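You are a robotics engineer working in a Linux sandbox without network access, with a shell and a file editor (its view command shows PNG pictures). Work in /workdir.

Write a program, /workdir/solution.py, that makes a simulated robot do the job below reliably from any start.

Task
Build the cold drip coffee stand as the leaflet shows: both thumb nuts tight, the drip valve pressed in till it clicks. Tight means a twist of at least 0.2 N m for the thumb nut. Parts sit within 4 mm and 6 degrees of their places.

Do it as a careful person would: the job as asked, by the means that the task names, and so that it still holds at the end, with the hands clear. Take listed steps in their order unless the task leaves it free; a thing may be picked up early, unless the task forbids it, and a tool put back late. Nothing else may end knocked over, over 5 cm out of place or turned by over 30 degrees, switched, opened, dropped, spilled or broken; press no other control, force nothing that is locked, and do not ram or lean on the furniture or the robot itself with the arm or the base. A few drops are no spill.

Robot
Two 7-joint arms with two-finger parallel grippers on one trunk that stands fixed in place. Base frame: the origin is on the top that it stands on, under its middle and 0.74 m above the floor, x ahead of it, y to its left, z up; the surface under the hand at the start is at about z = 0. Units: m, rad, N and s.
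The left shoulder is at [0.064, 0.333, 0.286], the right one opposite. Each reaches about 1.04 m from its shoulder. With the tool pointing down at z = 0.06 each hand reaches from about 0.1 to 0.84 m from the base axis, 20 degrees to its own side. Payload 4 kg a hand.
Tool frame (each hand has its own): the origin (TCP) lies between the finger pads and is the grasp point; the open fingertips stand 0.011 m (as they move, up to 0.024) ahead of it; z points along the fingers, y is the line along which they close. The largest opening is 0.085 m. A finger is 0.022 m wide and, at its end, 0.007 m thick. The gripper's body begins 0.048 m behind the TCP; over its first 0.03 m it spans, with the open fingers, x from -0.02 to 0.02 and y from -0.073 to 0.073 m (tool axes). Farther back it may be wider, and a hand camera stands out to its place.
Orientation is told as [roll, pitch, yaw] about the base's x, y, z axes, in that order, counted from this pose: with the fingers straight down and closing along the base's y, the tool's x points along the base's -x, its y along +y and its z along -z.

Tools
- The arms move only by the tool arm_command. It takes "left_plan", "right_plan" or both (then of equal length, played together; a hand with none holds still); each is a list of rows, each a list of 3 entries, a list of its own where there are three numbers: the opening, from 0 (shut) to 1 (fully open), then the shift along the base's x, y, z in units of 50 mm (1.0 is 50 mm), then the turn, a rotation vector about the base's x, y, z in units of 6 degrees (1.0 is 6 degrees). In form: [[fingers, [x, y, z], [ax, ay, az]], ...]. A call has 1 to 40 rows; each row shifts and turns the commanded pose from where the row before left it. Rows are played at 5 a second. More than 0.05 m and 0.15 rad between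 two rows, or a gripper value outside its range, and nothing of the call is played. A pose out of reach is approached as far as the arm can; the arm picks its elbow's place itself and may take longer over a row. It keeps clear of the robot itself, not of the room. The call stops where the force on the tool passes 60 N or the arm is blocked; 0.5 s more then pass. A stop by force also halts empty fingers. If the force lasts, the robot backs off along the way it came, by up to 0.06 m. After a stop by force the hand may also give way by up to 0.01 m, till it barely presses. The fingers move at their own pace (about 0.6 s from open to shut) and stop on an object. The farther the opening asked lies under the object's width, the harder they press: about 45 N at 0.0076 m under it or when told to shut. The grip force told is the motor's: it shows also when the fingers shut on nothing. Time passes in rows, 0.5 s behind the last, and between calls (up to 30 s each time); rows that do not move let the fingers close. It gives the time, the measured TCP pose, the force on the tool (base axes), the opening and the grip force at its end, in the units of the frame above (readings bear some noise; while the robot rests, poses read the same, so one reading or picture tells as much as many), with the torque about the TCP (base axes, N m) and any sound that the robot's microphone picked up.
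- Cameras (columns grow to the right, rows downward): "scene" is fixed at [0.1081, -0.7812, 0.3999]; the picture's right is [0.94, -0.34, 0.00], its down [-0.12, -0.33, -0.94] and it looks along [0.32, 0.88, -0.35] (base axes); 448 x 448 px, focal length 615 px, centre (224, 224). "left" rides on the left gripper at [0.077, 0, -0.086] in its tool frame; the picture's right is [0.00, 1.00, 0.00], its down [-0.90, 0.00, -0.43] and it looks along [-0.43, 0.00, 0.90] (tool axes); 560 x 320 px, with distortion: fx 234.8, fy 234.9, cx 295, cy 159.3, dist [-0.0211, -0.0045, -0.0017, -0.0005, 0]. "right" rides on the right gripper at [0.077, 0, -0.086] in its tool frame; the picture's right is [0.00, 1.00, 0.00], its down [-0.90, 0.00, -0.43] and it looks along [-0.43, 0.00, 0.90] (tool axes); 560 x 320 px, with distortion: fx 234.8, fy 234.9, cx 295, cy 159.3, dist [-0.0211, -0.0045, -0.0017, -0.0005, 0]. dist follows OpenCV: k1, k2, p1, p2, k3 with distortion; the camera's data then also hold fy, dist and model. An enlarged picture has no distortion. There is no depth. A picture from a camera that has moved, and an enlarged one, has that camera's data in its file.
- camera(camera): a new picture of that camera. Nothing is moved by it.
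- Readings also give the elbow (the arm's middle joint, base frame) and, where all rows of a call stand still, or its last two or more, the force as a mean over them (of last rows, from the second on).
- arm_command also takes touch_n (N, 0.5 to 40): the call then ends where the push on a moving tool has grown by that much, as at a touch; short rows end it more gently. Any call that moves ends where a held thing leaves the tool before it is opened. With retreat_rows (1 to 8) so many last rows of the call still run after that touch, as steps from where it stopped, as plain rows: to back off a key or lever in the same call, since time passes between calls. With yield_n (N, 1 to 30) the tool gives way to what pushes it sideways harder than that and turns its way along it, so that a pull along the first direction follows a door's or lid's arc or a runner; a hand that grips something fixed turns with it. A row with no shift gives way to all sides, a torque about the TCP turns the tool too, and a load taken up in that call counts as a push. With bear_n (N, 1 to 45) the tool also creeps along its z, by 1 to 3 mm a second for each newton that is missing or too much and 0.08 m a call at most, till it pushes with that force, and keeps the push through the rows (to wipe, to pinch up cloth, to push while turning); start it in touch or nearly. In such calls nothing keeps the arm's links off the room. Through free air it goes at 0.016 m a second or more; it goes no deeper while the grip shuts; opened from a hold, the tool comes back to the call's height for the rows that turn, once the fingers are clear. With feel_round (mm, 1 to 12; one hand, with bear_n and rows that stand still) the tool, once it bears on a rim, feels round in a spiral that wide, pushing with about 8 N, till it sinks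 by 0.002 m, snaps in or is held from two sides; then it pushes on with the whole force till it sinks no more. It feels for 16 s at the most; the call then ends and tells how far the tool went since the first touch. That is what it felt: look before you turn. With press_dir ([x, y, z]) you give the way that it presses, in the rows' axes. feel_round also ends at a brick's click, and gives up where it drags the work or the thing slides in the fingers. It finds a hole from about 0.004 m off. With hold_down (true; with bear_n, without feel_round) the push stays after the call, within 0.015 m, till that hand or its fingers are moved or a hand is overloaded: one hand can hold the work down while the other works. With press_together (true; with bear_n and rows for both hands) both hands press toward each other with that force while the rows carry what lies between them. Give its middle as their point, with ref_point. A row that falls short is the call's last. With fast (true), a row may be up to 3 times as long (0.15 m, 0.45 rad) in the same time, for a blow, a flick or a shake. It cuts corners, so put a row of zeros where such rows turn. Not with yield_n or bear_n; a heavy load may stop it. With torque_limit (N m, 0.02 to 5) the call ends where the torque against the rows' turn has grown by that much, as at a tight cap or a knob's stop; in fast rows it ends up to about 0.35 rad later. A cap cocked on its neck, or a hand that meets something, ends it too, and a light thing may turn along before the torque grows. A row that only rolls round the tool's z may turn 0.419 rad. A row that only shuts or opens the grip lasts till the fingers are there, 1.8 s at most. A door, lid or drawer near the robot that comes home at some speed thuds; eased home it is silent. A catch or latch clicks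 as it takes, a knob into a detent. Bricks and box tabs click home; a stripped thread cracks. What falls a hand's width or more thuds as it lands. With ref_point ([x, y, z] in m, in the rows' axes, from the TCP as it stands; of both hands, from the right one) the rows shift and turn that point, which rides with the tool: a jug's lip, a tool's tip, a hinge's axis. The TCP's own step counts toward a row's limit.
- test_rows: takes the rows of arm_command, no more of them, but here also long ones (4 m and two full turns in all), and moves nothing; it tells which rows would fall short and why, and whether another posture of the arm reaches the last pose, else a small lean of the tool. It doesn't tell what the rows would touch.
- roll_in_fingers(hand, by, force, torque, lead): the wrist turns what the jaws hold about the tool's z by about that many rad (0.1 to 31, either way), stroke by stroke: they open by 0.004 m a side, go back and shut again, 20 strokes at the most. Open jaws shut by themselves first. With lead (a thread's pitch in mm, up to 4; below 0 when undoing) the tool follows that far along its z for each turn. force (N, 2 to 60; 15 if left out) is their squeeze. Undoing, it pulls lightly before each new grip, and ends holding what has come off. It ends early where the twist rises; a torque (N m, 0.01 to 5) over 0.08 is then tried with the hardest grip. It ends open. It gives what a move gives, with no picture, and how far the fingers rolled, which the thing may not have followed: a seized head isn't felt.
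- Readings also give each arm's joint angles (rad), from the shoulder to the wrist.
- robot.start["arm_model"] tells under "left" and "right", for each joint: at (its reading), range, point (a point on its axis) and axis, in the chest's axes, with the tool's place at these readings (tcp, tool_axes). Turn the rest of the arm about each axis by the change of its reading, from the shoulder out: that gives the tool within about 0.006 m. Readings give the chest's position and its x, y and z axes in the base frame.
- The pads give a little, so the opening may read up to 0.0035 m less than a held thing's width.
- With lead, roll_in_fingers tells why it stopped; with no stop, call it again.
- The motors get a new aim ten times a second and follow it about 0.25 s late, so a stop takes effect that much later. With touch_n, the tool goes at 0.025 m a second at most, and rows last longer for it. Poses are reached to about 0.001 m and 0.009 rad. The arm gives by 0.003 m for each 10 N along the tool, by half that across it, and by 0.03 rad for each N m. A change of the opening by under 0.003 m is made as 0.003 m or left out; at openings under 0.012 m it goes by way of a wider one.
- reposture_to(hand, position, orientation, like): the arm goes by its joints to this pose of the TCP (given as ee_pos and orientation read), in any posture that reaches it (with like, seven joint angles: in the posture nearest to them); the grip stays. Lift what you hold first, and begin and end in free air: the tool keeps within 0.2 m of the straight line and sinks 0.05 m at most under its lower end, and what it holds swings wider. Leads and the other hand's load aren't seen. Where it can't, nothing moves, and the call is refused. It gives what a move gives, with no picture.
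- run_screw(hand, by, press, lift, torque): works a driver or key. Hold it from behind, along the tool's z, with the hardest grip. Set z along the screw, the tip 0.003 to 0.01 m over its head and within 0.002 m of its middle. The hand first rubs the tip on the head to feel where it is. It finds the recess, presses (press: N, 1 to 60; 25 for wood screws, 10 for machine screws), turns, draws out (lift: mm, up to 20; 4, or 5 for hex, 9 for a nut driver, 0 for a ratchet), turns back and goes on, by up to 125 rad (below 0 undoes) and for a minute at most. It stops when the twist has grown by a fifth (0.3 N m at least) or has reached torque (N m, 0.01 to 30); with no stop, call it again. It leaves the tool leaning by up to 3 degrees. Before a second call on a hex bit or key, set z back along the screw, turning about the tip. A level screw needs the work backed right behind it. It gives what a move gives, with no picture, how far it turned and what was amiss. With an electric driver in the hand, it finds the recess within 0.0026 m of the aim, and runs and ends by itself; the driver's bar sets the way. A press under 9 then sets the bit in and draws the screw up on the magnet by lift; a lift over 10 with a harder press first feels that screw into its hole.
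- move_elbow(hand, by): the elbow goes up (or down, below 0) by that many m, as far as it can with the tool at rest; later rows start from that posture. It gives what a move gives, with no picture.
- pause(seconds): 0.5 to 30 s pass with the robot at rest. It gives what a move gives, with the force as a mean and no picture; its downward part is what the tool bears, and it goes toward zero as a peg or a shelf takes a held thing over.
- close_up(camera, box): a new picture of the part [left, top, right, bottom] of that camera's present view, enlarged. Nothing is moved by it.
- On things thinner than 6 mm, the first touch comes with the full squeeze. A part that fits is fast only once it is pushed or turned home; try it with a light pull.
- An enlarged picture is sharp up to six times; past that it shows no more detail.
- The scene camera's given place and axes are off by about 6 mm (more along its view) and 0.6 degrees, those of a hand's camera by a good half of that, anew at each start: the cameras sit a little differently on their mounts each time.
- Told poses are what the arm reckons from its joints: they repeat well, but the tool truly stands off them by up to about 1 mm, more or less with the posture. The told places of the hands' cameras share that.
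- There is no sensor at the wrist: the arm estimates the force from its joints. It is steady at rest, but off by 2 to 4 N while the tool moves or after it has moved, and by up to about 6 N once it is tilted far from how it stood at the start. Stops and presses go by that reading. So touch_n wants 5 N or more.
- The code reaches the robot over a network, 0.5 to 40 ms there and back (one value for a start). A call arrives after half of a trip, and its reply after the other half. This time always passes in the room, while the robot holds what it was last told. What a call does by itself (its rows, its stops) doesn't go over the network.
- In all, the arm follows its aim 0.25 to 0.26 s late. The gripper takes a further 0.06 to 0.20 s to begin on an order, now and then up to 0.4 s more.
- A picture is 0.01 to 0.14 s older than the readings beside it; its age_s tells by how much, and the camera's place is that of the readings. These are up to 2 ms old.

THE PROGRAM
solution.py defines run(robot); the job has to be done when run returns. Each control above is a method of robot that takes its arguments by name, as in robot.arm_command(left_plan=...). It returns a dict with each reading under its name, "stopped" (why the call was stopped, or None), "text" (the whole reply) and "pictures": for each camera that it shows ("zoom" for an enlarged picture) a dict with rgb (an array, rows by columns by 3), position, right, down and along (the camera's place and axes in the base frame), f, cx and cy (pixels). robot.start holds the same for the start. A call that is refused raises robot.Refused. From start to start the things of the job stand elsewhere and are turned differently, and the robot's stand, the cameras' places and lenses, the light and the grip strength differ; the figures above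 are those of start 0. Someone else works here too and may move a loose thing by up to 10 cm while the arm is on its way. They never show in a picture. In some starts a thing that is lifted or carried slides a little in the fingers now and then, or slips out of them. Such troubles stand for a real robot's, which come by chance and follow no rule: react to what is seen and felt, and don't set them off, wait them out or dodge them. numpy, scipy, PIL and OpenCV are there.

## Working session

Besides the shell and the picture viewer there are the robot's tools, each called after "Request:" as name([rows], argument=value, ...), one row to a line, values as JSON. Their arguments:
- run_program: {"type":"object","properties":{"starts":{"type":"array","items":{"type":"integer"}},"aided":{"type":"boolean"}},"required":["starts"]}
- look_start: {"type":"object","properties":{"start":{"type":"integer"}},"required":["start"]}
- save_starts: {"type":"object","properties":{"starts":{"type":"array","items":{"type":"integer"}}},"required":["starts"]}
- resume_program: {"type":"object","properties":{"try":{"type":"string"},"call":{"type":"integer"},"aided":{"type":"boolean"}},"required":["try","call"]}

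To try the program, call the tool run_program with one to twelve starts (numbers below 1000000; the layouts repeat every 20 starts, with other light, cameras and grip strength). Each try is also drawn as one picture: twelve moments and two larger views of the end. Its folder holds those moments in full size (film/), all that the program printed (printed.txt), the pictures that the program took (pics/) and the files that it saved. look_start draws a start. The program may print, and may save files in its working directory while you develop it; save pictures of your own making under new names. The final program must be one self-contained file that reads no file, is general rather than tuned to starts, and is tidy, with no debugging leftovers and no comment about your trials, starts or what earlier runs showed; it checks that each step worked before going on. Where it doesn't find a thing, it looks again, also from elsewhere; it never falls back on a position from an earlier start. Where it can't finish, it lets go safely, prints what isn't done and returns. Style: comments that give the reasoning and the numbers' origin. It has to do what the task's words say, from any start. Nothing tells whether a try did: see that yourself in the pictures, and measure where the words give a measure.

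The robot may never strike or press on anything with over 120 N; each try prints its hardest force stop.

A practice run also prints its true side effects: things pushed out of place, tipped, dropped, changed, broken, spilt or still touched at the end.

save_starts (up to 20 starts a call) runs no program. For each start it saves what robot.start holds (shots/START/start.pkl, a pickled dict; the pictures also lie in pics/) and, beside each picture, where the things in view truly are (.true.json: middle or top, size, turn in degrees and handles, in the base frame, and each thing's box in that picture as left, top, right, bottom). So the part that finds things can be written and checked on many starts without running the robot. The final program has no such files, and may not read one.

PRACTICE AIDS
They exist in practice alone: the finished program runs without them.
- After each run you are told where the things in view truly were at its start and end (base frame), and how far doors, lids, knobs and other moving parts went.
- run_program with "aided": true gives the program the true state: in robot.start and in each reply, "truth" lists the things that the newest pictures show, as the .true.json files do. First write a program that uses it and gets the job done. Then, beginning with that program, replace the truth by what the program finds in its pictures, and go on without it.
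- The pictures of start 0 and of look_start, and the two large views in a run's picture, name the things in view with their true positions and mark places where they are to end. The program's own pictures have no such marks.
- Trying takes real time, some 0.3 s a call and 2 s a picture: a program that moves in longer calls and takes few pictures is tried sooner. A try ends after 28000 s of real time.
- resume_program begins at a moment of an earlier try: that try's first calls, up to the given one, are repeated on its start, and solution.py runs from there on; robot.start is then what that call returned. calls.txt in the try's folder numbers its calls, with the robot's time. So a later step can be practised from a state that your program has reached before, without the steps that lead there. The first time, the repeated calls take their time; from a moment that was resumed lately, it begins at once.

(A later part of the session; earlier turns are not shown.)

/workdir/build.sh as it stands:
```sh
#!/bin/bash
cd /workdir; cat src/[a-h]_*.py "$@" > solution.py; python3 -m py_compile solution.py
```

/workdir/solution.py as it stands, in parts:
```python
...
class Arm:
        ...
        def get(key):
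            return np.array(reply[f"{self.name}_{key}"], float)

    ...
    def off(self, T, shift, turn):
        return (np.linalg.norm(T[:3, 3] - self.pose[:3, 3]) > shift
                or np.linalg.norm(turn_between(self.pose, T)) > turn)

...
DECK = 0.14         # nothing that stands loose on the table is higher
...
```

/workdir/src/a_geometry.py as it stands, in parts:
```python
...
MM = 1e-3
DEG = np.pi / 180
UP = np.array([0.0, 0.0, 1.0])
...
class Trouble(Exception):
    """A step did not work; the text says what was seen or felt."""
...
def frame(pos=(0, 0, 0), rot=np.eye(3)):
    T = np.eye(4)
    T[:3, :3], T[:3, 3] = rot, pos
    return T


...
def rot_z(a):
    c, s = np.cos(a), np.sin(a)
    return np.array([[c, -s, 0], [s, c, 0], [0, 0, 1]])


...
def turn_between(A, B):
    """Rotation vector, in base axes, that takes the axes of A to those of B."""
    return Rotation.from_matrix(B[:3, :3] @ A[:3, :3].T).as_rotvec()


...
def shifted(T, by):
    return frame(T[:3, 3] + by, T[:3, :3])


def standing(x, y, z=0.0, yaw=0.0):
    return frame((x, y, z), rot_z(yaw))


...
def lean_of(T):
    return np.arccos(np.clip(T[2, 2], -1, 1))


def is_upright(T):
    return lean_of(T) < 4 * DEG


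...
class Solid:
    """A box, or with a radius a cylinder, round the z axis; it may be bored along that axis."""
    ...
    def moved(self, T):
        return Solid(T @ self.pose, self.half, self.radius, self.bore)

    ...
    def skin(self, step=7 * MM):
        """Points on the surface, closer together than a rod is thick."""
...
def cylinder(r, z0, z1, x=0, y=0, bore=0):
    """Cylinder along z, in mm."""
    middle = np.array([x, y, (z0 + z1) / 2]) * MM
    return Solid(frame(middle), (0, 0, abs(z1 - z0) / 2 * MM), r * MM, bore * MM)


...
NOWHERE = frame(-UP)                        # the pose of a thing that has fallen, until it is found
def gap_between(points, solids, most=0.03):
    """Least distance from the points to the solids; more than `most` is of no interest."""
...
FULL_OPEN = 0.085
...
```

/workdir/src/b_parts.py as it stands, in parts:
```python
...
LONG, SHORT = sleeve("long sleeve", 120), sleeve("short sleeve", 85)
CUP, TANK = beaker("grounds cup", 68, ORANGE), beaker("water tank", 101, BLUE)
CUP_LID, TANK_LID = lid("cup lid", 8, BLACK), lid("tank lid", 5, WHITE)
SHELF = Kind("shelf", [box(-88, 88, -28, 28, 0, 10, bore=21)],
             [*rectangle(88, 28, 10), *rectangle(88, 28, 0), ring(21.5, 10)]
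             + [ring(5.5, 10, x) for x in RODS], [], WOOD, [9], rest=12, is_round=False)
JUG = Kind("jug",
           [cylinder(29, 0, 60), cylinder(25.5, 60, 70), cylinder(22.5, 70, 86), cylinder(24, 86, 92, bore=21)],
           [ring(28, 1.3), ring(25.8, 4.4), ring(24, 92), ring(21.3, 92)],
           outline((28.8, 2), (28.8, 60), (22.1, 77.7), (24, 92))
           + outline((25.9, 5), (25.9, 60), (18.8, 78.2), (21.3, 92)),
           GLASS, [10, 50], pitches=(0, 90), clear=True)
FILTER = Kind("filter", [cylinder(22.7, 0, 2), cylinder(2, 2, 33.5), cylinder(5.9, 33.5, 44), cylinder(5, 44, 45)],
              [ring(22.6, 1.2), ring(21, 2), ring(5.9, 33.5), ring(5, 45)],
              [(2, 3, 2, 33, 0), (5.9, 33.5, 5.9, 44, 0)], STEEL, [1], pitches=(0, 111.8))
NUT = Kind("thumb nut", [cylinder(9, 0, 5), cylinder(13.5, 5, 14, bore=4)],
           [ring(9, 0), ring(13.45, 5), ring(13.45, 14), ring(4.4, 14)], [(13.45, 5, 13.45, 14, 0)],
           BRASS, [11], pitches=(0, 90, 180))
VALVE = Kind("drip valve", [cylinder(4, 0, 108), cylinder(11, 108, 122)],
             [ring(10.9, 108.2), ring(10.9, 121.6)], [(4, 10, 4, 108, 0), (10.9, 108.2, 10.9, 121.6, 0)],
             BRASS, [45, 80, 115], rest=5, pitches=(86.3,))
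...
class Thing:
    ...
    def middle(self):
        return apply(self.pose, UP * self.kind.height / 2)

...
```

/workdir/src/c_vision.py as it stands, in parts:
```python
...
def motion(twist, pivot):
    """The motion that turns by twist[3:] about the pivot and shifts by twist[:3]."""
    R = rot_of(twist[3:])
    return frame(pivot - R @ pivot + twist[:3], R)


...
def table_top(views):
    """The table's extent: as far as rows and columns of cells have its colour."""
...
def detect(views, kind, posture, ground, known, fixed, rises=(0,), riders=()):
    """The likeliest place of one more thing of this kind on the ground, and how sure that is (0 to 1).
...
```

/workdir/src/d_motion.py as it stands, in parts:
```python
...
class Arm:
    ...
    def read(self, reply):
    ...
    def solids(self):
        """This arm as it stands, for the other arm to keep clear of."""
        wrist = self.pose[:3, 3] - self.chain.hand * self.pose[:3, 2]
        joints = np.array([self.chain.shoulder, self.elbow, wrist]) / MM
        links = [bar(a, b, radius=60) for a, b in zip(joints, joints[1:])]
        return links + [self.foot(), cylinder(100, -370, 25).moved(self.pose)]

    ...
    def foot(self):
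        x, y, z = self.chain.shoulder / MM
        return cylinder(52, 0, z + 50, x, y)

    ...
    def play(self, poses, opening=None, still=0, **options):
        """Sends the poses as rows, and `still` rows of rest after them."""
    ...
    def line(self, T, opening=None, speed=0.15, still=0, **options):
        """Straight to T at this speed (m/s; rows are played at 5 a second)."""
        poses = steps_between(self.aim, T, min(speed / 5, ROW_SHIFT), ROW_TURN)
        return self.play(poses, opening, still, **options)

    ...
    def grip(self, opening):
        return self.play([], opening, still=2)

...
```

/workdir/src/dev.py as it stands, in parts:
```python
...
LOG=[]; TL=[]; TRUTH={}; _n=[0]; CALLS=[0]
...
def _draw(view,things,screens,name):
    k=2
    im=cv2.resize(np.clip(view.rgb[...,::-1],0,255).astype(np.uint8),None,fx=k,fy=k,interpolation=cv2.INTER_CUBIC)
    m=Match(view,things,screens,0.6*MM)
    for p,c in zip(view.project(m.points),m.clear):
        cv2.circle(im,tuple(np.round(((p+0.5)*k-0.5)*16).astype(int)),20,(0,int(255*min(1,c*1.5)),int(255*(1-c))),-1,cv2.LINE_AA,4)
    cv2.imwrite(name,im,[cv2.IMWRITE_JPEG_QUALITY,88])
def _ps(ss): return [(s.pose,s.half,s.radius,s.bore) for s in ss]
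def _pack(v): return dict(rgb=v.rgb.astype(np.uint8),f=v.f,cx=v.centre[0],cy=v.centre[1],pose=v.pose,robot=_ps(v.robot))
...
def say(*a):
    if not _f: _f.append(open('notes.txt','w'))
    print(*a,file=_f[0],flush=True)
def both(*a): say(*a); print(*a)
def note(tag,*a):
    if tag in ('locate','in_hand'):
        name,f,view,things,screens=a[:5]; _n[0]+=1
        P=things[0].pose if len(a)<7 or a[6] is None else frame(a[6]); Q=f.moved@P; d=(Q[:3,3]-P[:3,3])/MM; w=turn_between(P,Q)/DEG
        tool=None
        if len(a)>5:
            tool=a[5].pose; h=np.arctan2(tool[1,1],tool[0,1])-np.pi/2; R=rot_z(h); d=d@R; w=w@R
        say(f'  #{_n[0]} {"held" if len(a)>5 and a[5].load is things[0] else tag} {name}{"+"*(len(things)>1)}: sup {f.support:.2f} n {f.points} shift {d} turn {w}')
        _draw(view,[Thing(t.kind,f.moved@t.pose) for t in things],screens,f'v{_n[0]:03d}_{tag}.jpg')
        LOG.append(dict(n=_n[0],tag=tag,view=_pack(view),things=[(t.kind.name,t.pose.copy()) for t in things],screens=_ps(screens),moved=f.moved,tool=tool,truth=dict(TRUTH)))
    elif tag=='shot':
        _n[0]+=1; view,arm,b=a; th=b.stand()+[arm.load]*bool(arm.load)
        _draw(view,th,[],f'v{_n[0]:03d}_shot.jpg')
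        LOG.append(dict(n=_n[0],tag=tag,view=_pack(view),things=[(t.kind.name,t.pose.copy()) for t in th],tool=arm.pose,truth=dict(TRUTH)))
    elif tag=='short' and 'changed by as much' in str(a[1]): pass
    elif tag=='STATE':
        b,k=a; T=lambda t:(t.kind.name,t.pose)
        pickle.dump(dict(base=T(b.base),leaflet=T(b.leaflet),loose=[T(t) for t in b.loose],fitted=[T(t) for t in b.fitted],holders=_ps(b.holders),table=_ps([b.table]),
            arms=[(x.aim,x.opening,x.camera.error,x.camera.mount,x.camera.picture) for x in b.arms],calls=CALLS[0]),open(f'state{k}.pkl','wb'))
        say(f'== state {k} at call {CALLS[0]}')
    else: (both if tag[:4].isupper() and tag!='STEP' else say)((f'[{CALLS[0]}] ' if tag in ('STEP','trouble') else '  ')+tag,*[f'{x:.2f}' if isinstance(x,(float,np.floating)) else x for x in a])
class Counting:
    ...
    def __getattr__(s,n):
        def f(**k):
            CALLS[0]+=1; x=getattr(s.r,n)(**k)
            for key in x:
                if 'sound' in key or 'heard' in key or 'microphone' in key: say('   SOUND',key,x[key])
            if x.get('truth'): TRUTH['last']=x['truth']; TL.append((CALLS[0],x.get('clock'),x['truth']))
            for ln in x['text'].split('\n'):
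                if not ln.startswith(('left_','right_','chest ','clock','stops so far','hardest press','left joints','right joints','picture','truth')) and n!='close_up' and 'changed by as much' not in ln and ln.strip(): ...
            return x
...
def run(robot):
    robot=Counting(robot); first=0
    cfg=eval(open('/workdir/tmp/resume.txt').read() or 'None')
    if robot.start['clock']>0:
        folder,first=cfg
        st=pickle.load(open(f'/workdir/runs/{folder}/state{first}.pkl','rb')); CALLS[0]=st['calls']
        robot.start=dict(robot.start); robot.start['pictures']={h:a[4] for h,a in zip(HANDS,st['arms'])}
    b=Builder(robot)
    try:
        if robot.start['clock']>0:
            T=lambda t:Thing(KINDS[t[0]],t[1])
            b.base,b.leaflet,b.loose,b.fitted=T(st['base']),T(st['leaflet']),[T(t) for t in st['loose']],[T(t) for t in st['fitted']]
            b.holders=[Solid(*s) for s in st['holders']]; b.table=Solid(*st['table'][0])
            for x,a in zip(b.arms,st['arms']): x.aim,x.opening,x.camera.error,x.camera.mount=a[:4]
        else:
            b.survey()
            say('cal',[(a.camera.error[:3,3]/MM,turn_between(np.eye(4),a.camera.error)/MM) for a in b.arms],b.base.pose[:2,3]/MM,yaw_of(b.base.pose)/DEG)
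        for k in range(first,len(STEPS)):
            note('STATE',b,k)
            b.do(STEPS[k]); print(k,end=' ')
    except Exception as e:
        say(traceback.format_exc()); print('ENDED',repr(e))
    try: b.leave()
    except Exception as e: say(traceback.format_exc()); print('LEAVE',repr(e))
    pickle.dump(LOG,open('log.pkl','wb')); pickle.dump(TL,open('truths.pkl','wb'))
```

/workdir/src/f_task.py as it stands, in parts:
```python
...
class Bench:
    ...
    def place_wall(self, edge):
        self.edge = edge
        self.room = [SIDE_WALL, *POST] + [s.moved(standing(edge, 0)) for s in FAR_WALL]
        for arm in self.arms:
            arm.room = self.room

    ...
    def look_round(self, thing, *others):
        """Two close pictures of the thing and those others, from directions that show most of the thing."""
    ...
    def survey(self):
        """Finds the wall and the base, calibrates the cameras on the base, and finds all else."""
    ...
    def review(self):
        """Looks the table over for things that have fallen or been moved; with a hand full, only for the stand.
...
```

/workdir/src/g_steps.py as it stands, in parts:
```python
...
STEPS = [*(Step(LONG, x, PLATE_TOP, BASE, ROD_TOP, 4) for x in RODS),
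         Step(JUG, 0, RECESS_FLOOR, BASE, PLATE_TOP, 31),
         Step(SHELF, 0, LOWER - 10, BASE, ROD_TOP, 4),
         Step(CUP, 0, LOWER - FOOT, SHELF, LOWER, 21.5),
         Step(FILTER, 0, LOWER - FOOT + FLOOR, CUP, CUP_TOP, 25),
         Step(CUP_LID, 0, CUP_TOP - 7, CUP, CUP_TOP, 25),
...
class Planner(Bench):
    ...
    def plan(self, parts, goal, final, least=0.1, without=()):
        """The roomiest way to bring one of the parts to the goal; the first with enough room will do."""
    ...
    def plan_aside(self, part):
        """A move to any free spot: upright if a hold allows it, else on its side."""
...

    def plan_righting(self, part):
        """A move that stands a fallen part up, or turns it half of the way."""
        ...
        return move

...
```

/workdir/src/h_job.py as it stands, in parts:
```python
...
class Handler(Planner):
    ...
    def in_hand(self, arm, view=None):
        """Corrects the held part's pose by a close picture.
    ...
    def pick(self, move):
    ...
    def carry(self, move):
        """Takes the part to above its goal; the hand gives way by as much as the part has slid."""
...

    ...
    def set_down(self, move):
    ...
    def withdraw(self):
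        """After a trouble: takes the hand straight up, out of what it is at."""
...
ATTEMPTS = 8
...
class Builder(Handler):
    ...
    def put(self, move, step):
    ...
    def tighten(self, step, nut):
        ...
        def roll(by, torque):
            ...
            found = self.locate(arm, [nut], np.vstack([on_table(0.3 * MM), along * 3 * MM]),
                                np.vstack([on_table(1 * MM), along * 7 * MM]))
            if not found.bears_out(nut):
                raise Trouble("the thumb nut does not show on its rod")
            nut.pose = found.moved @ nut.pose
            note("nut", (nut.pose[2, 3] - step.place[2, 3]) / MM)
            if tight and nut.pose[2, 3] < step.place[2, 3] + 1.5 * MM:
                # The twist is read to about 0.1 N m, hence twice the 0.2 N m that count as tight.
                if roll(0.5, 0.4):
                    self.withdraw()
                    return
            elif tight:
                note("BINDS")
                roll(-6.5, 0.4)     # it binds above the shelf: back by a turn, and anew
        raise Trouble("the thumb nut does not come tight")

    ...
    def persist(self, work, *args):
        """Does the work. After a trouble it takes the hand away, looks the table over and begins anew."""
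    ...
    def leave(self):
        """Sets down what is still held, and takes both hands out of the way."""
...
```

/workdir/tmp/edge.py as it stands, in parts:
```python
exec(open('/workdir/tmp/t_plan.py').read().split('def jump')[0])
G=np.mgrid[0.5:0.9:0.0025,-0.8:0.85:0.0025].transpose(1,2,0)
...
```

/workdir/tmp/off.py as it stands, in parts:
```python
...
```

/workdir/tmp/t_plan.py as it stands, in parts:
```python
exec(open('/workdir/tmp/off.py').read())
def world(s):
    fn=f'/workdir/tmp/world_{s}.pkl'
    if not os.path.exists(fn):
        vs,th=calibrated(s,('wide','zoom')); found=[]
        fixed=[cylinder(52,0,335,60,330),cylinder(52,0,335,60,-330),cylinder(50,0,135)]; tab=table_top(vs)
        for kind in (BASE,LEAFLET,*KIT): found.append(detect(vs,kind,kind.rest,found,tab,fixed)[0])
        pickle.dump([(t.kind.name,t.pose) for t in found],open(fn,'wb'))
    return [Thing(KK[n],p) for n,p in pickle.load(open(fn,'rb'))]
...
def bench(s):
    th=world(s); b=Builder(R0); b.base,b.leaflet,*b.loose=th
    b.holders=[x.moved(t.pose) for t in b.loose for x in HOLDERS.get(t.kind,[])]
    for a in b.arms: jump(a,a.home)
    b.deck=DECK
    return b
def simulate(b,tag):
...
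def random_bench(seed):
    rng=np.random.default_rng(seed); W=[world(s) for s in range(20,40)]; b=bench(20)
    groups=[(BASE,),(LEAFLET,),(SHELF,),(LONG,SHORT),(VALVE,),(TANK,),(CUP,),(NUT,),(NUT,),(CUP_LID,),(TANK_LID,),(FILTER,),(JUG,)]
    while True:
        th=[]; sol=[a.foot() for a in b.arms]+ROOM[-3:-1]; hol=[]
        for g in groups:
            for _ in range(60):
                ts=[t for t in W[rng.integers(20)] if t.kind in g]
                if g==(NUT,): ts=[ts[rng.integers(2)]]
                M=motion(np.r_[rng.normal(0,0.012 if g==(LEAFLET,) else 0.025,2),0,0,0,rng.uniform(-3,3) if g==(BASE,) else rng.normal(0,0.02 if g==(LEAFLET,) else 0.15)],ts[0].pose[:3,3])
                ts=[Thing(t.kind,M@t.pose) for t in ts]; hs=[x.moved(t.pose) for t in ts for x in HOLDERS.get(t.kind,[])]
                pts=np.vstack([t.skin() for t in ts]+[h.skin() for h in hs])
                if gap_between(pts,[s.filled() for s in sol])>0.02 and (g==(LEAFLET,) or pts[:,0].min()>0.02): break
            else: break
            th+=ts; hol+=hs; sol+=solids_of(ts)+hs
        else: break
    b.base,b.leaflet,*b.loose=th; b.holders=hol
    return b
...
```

```bash
cd /workdir; python3 - <<'E'
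def sub(path,a,b,n=1):
    s=open(path).read(); assert s.count(a)>=1,(path,a[:60]); assert n==0 or s.count(a)==n,(path,a[:60],s.count(a)); open(path,'w').write(s.replace(a,b))
sub('src/h_job.py','''                if roll(0.5, 0.4):
                    self.withdraw()
                    return
            elif tight:
''','''                roll(0.5, 0.4)
                self.withdraw()
                return
            if tight:
''')
V='src/dev.py'
s=open(V).read()
i=s.index("def note(tag"); j=s.index("    elif tag=='shot'")
s=s[:i]+'''def note(tag,*a):
    if tag in ('locate','inspect','recover'):
        name,f,views,things,screens=a[:5]; views=views if isinstance(views,list) else [views]
        P=things[0].pose if len(a)<7 or a[6] is None else frame(a[6]); Q=f.moved@P; d=(Q[:3,3]-P[:3,3])/MM; w=turn_between(P,Q)/DEG
        tool=None; arm=a[5] if len(a)>5 else None
        if arm:
            tool=arm.pose; h=np.arctan2(tool[1,1],tool[0,1])-np.pi/2; R=rot_z(h); d=d@R; w=w@R
        say(f'  #{_n[0]+1} {"held" if arm and arm.load is things[0] else tag} {name}{"+"*(len(things)>1)}: sup {f.support:.2f} n {f.points} shift {d} turn {w}',f'views {len(views)}'*(tag!='locate'))
        for view in views[:2]:
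            _n[0]+=1
            _draw(view,[Thing(t.kind,f.moved@t.pose) for t in things],screens,f'v{_n[0]:03d}.jpg')
            LOG.append(dict(n=_n[0],tag=tag,view=_pack(view),things=[(t.kind.name,t.pose.copy()) for t in things],screens=_ps(screens),moved=f.moved,tool=tool,truth=dict(TRUTH)))
    elif tag=='edge':
        both('edge %.3f'%a[0]); pickle.dump([_pack(v) for v in a[1]],open('edge.pkl','wb'))
'''+s[j:]
s=s.replace("f'v{_n[0]:03d}_shot.jpg'","f'v{_n[0]:03d}.jpg'")
s=s.replace("table=_ps([b.table]),","table=_ps([b.table]),edge=b.edge,")
s=s.replace("b.table=Solid(*st['table'][0])","b.table=Solid(*st['table'][0]); b.place_wall(st['edge']); b.deck=DECK")
s=s.replace("            b.survey()\n","            b.persist(b.survey)\n")
s=s.replace("        for k in range(first,len(STEPS)):","        if PROBE: PROBE(b,robot)\n        for k in range(first,len(STEPS)) if not PROBE else []:")
s=s.replace("LOG=[];","PROBE=None; LOG=[];")
s=s.replace("'   TEXT',n,ln[:300])","'   TEXT',n,ln[:300]) if not ln.startswith(('fingers rolled','strokes')) else 0")
open(V,'w').write(s)
sub('tmp/off.py',"b.table=Solid(*st['table'][0])","b.table=Solid(*st['table'][0]); b.place_wall(st.get('edge',0.8)); b.deck=DECK")
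E
cat > src/dev_drop.py <<'E'

def _truth(part):
    names={'long sleeve':'long sleeve','short sleeve':'short sleeve','shelf':'stand shelf','jug':'coffee jug','filter':'steel filter'}
    t=[x for x in TRUTH.get('last') or [] if x['name']==names.get(part.kind.name,part.kind.name)]
    return [((np.array(x['centre'])/MM).round().tolist(),x['tilt']) for x in t]
def _drops(b,robot):
    rng=np.random.default_rng(int(abs(robot.start['left_ee_pos'][0]*1e4+robot.start['right_ee_pos'][1]*1e7+robot.start['pictures']['left']['rgb'].sum())))
    kinds=[LONG,SHORT,VALVE,TANK,CUP,JUG,FILTER,CUP_LID,TANK_LID,NUT,SHELF]
    p=np.array([2,2,2,1.3,1.3,1.3,1.5,.7,.7,1.2,1]); _review=Bench.sweeps
    for n,k in enumerate(rng.choice(len(kinds),NDROPS,replace=False,p=p/p.sum())):
        part=[t for t in b.loose if t.kind is kinds[k]][0]; note('STATE',b,100+n)
        def drop():
            move=b.plan_aside(part) if part.kind is not VALVE else b.plan([part],standing(0.35,0.03,0.2),False)
            if not move: raise Trouble('no pick')
            b.pick(move); b.carry(move); arm=move.arm
            arm.line(shifted(arm.aim,UP*rng.uniform(0,0.1)*(part.kind is not VALVE)))
            a=rng.uniform(0,6.3); d=np.array([np.cos(a),np.sin(a),0])*0.02
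            arm.load=None; part.pose=NOWHERE
            arm.play([motion(np.r_[d*i,arm.aim[:3,1]*0.04*i],arm.aim[:3,3])@arm.aim for i in (1,2,3)],FULL_OPEN,still=3); b.move=None
        def back():
            if part.pose is NOWHERE: b.review()
            for _ in range(4):
                c=part.middle()/MM; t=sorted(_truth(part),key=lambda x:np.linalg.norm(c-x[0]))[:1]
                both(' ',part.kind.name,c.round().tolist(),round(lean_of(part.pose)/DEG),'true',t)
                if is_upright(part.pose): return
                if part.kind is VALVE:
                    move=b.plan([part],standing(0.35,0.03,0.235),True); b.pick(move); b.carry(move); b.in_hand(move.arm)
                    both('  held',(part.middle()/MM).round(1).tolist(),round(lean_of(part.pose)/DEG,1),_truth(part))
                    b.set_down(b.plan_aside(part)); b.look_round(part); both('  laid',(part.middle()/MM).round().tolist(),_truth(part)); return
                move=b.plan_righting(part)
                if not move: raise Trouble('no righting')
                note("STEP", move.part.kind.name, move.final, move.arm.name, np.round(np.arctan2(move.hold.grip[0, 2], -move.hold.grip[2, 2]) / DEG), move.merit)
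                b.pick(move); b.set_down(move); b.look_round(part)
        try: b.persist(drop); b.persist(back)
        except Trouble as e:
            both('FAILED',part.kind.name,e); b.leave(); b.loose.remove(part)
PROBE=_drops; NDROPS=3; ATTEMPTS=2
E
./build.sh src/dev.py src/dev_drop.py
python3 - <<'E'
s=open('/workdir/tmp/t_plan.py').read()
s=s.replace("fixed=[cylinder(52,0,335,60,330),cylinder(52,0,335,60,-330),cylinder(50,0,135)]; tab=table_top(vs)","fixed=[cylinder(52,0,335,60,330),cylinder(52,0,335,60,-330),cylinder(50,0,135)]; tab=table_top(vs)")
s=s.replace("detect(vs,kind,kind.rest,found,tab,fixed)[0]","detect(vs,kind,frame(UP*kind.rest),tab,found,fixed)[0]").replace("ROOM[-3:-1]","POST[:2]")
s=s.replace("    b.deck=DECK\n","    b.deck=DECK; b.place_wall(EDGES.get(s%20,0.8))\n").replace("def world(s):","EDGES={5:0.705}\ndef world(s):")
open('/workdir/tmp/t_plan.py','w').write(s)
E
cat > tmp/t_fall.py <<'E'
exec(open('/workdir/tmp/t_plan.py').read().split("if __name__")[0])
for seed in map(int,sys.argv[1:]):
  rng=np.random.default_rng(seed)
  for K in (LONG,SHORT,VALVE,TANK,CUP,JUG,FILTER,CUP_LID,NUT):
    for P in K.postures[0 if K is VALVE else 1:]:
        b=bench(20+seed%20); part=[t for t in b.loose if t.kind is K][0]
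        while True:
            part.pose=standing(rng.uniform(0.15,0.55),rng.uniform(-0.35,0.4),0,rng.uniform(0,6.3))@P
            if gap_between(part.skin(),b.solids(part)+b.room+[a.foot() for a in b.arms])>0.012: break
        txt=f'{seed} {K.name} {lean_of(P)/DEG:.0f} at {part.middle()[:2].round(2)} gap {gap_between(part.skin(),b.solids(part),0.1)/MM:.0f}:'; t0=time.time()
        for _ in range(3):
            m=b.plan([part],shifted(b.base.pose,UP*0.235),True) if K is VALVE else b.plan_righting(part)
            if not m: txt+=' !!none'; break
            txt+=f' {m.arm.name[0]}{np.arctan2(m.hold.grip[0,2],-m.hold.grip[2,2])/DEG:.0f}({m.pick.merit:.2f},{m.put.merit:.2f})->{lean_of(m.goal)/DEG:.0f}'
            part.pose=m.goal
            if is_upright(part.pose): break
        print(txt,f'{time.time()-t0:.0f}s',flush=True)
E
(timeout 500 python3 tmp/t_fall.py 1 3 > tmp/f1.txt 2>&1 &) ; timeout 500 python3 tmp/t_fall.py 2 4; cat tmp/f1.txt
```

```text
2 long sleeve 90 at [0.4  0.38] gap 13: l-60(0.88,1.00)->0 2s
2 short sleeve 90 at [ 0.31 -0.21] gap 15: !!none 3s
2 drip valve 86 at [0.35 0.32] gap 52: l50(1.00,1.00)->0 0s
2 water tank 90 at [0.28 0.34] gap 34: l-135(0.14,1.00)->90 l45(1.00,1.00)->0 2s
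2 water tank 180 at [0.33 0.32] gap 24: r135(1.00,0.91)->90 l45(1.00,1.00)->0 3s
2 grounds cup 90 at [0.48 0.02] gap 15: l60(1.00,1.00)->0 1s
2 grounds cup 180 at [0.29 0.04] gap 22: l-135(1.00,0.59)->90 r60(1.00,1.00)->0 6s
2 jug 90 at [0.33 0.32] gap 28: l35(0.92,1.00)->0 1s
2 filter 112 at [0.3  0.38] gap 84: !!none 1s
2 cup lid 90 at [ 0.46 -0.04] gap 16: l42(0.54,1.00)->0 1s
2 cup lid 180 at [ 0.22 -0.21] gap 64: l135(1.00,0.97)->90 l42(1.00,1.00)->0 5s
2 thumb nut 90 at [ 0.19 -0.01] gap 24: !!none 1s
2 thumb nut 180 at [0.35 0.37] gap 58: r135(1.00,1.00)->90 r-135(0.93,1.00)->90 r-135(1.00,1.00)->90 5s
4 long sleeve 90 at [ 0.23 -0.01] gap 27: r-60(0.67,1.00)->0 3s
4 short sleeve 90 at [ 0.22 -0.18] gap 55: l60(1.00,1.00)->0 2s
4 drip valve 86 at [0.35 0.37] gap 17: l65(0.17,1.00)->0 0s
4 water tank 90 at [ 0.31 -0.12] gap 13: r-45(1.00,1.00)->0 2s
4 water tank 180 at [ 0.19 -0.06] gap 69: l135(1.00,1.00)->90 l30(1.00,1.00)->0 6s
4 grounds cup 90 at [ 0.35 -0.3 ] gap 46: r45(1.00,1.00)->0 1s
4 grounds cup 180 at [0.36 0.18] gap 15: l135(1.00,1.00)->90 r45(1.00,1.00)->0 2s
4 jug 90 at [ 0.41 -0.07] gap 20: l-62(0.71,1.00)->0 2s
4 filter 112 at [ 0.18 -0.06] gap 80: !!none 1s
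4 cup lid 90 at [ 0.39 -0.28] gap 36: r135(0.44,1.00)->90 r135(1.00,0.36)->90 r135(0.36,1.00)->90 5s
4 cup lid 180 at [ 0.43 -0.11] gap 28: r-135(0.71,1.00)->90 r135(1.00,0.36)->90 r135(0.36,1.00)->90 5s
4 thumb nut 90 at [ 0.35 -0.07] gap 17: r40(0.37,1.00)->0 1s
4 thumb nut 180 at [ 0.22 -0.14] gap 100: l135(1.00,1.00)->90 l-40(1.00,1.00)->0 4s
1 long sleeve 90 at [0.16 0.22] gap 14: r60(1.00,1.00)->0 1s
1 short sleeve 90 at [ 0.23 -0.15] gap 32: r72(0.92,0.60)->0 2s
1 drip valve 86 at [ 0.39 -0.15] gap 16: r50(1.00,1.00)->0 0s
1 water tank 90 at [0.21 0.26] gap 12: l45(0.86,1.00)->0 1s
1 water tank 180 at [ 0.46 -0.21] gap 36: l135(1.00,1.00)->90 l45(1.00,1.00)->0 3s
1 grounds cup 90 at [ 0.23 -0.29] gap 15: !!none 2s
1 grounds cup 180 at [ 0.26 -0.34] gap 24: r135(0.30,0.22)->90 r60(1.00,1.00)->0 2s
1 jug 90 at [ 0.48 -0.3 ] gap 31: r35(1.00,1.00)->0 1s
1 filter 112 at [ 0.22 -0.07] gap 35: r-70(0.33,1.00)->0 3s
1 cup lid 90 at [ 0.43 -0.22] gap 65: l42(0.71,1.00)->0 2s
1 cup lid 180 at [ 0.43 -0.25] gap 67: l135(1.00,0.33)->90 r-42(0.66,1.00)->0 3s
1 thumb nut 90 at [ 0.28 -0.12] gap 84: !!none 1s
1 thumb nut 180 at [0.43 0.03] gap 28: r-135(1.00,0.72)->90 r-135(0.72,0.47)->90 l-135(0.47,0.99)->90 12s
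3 long sleeve 90 at [ 0.18 -0.17] gap 42: l-72(0.91,1.00)->0 1s
3 short sleeve 90 at [0.51 0.09] gap 51: r60(1.00,1.00)->0 0s
3 drip valve 86 at [ 0.46 -0.33] gap 78: r50(1.00,1.00)->0 0s
3 water tank 90 at [ 0.52 -0.19] gap 47: r45(1.00,1.00)->0 1s
3 water tank 180 at [ 0.49 -0.05] gap 26: l135(1.00,1.00)->90 l45(0.92,1.00)->0 5s
3 grounds cup 90 at [0.21 0.17] gap 42: r-70(0.29,1.00)->0 2s
3 grounds cup 180 at [0.22 0.21] gap 62: r-135(1.00,1.00)->90 l-70(0.54,1.00)->0 4s
3 jug 90 at [ 0.49 -0.22] gap 23: r-62(1.00,1.00)->0 1s
3 filter 112 at [0.4  0.11] gap 23: l-70(1.00,1.00)->0 0s
3 cup lid 90 at [ 0.3  -0.29] gap 100: l28(0.84,1.00)->0 3s
3 cup lid 180 at [0.54 0.18] gap 45: r-135(1.00,1.00)->90 r-135(1.00,1.00)->90 l42(1.00,1.00)->0 3s
3 thumb nut 90 at [0.37 0.18] gap 48: l30(0.83,1.00)->0 0s
3 thumb nut 180 at [0.42 0.15] gap 67: l135(1.00,1.00)->90 l40(0.67,1.00)->0 2s
```

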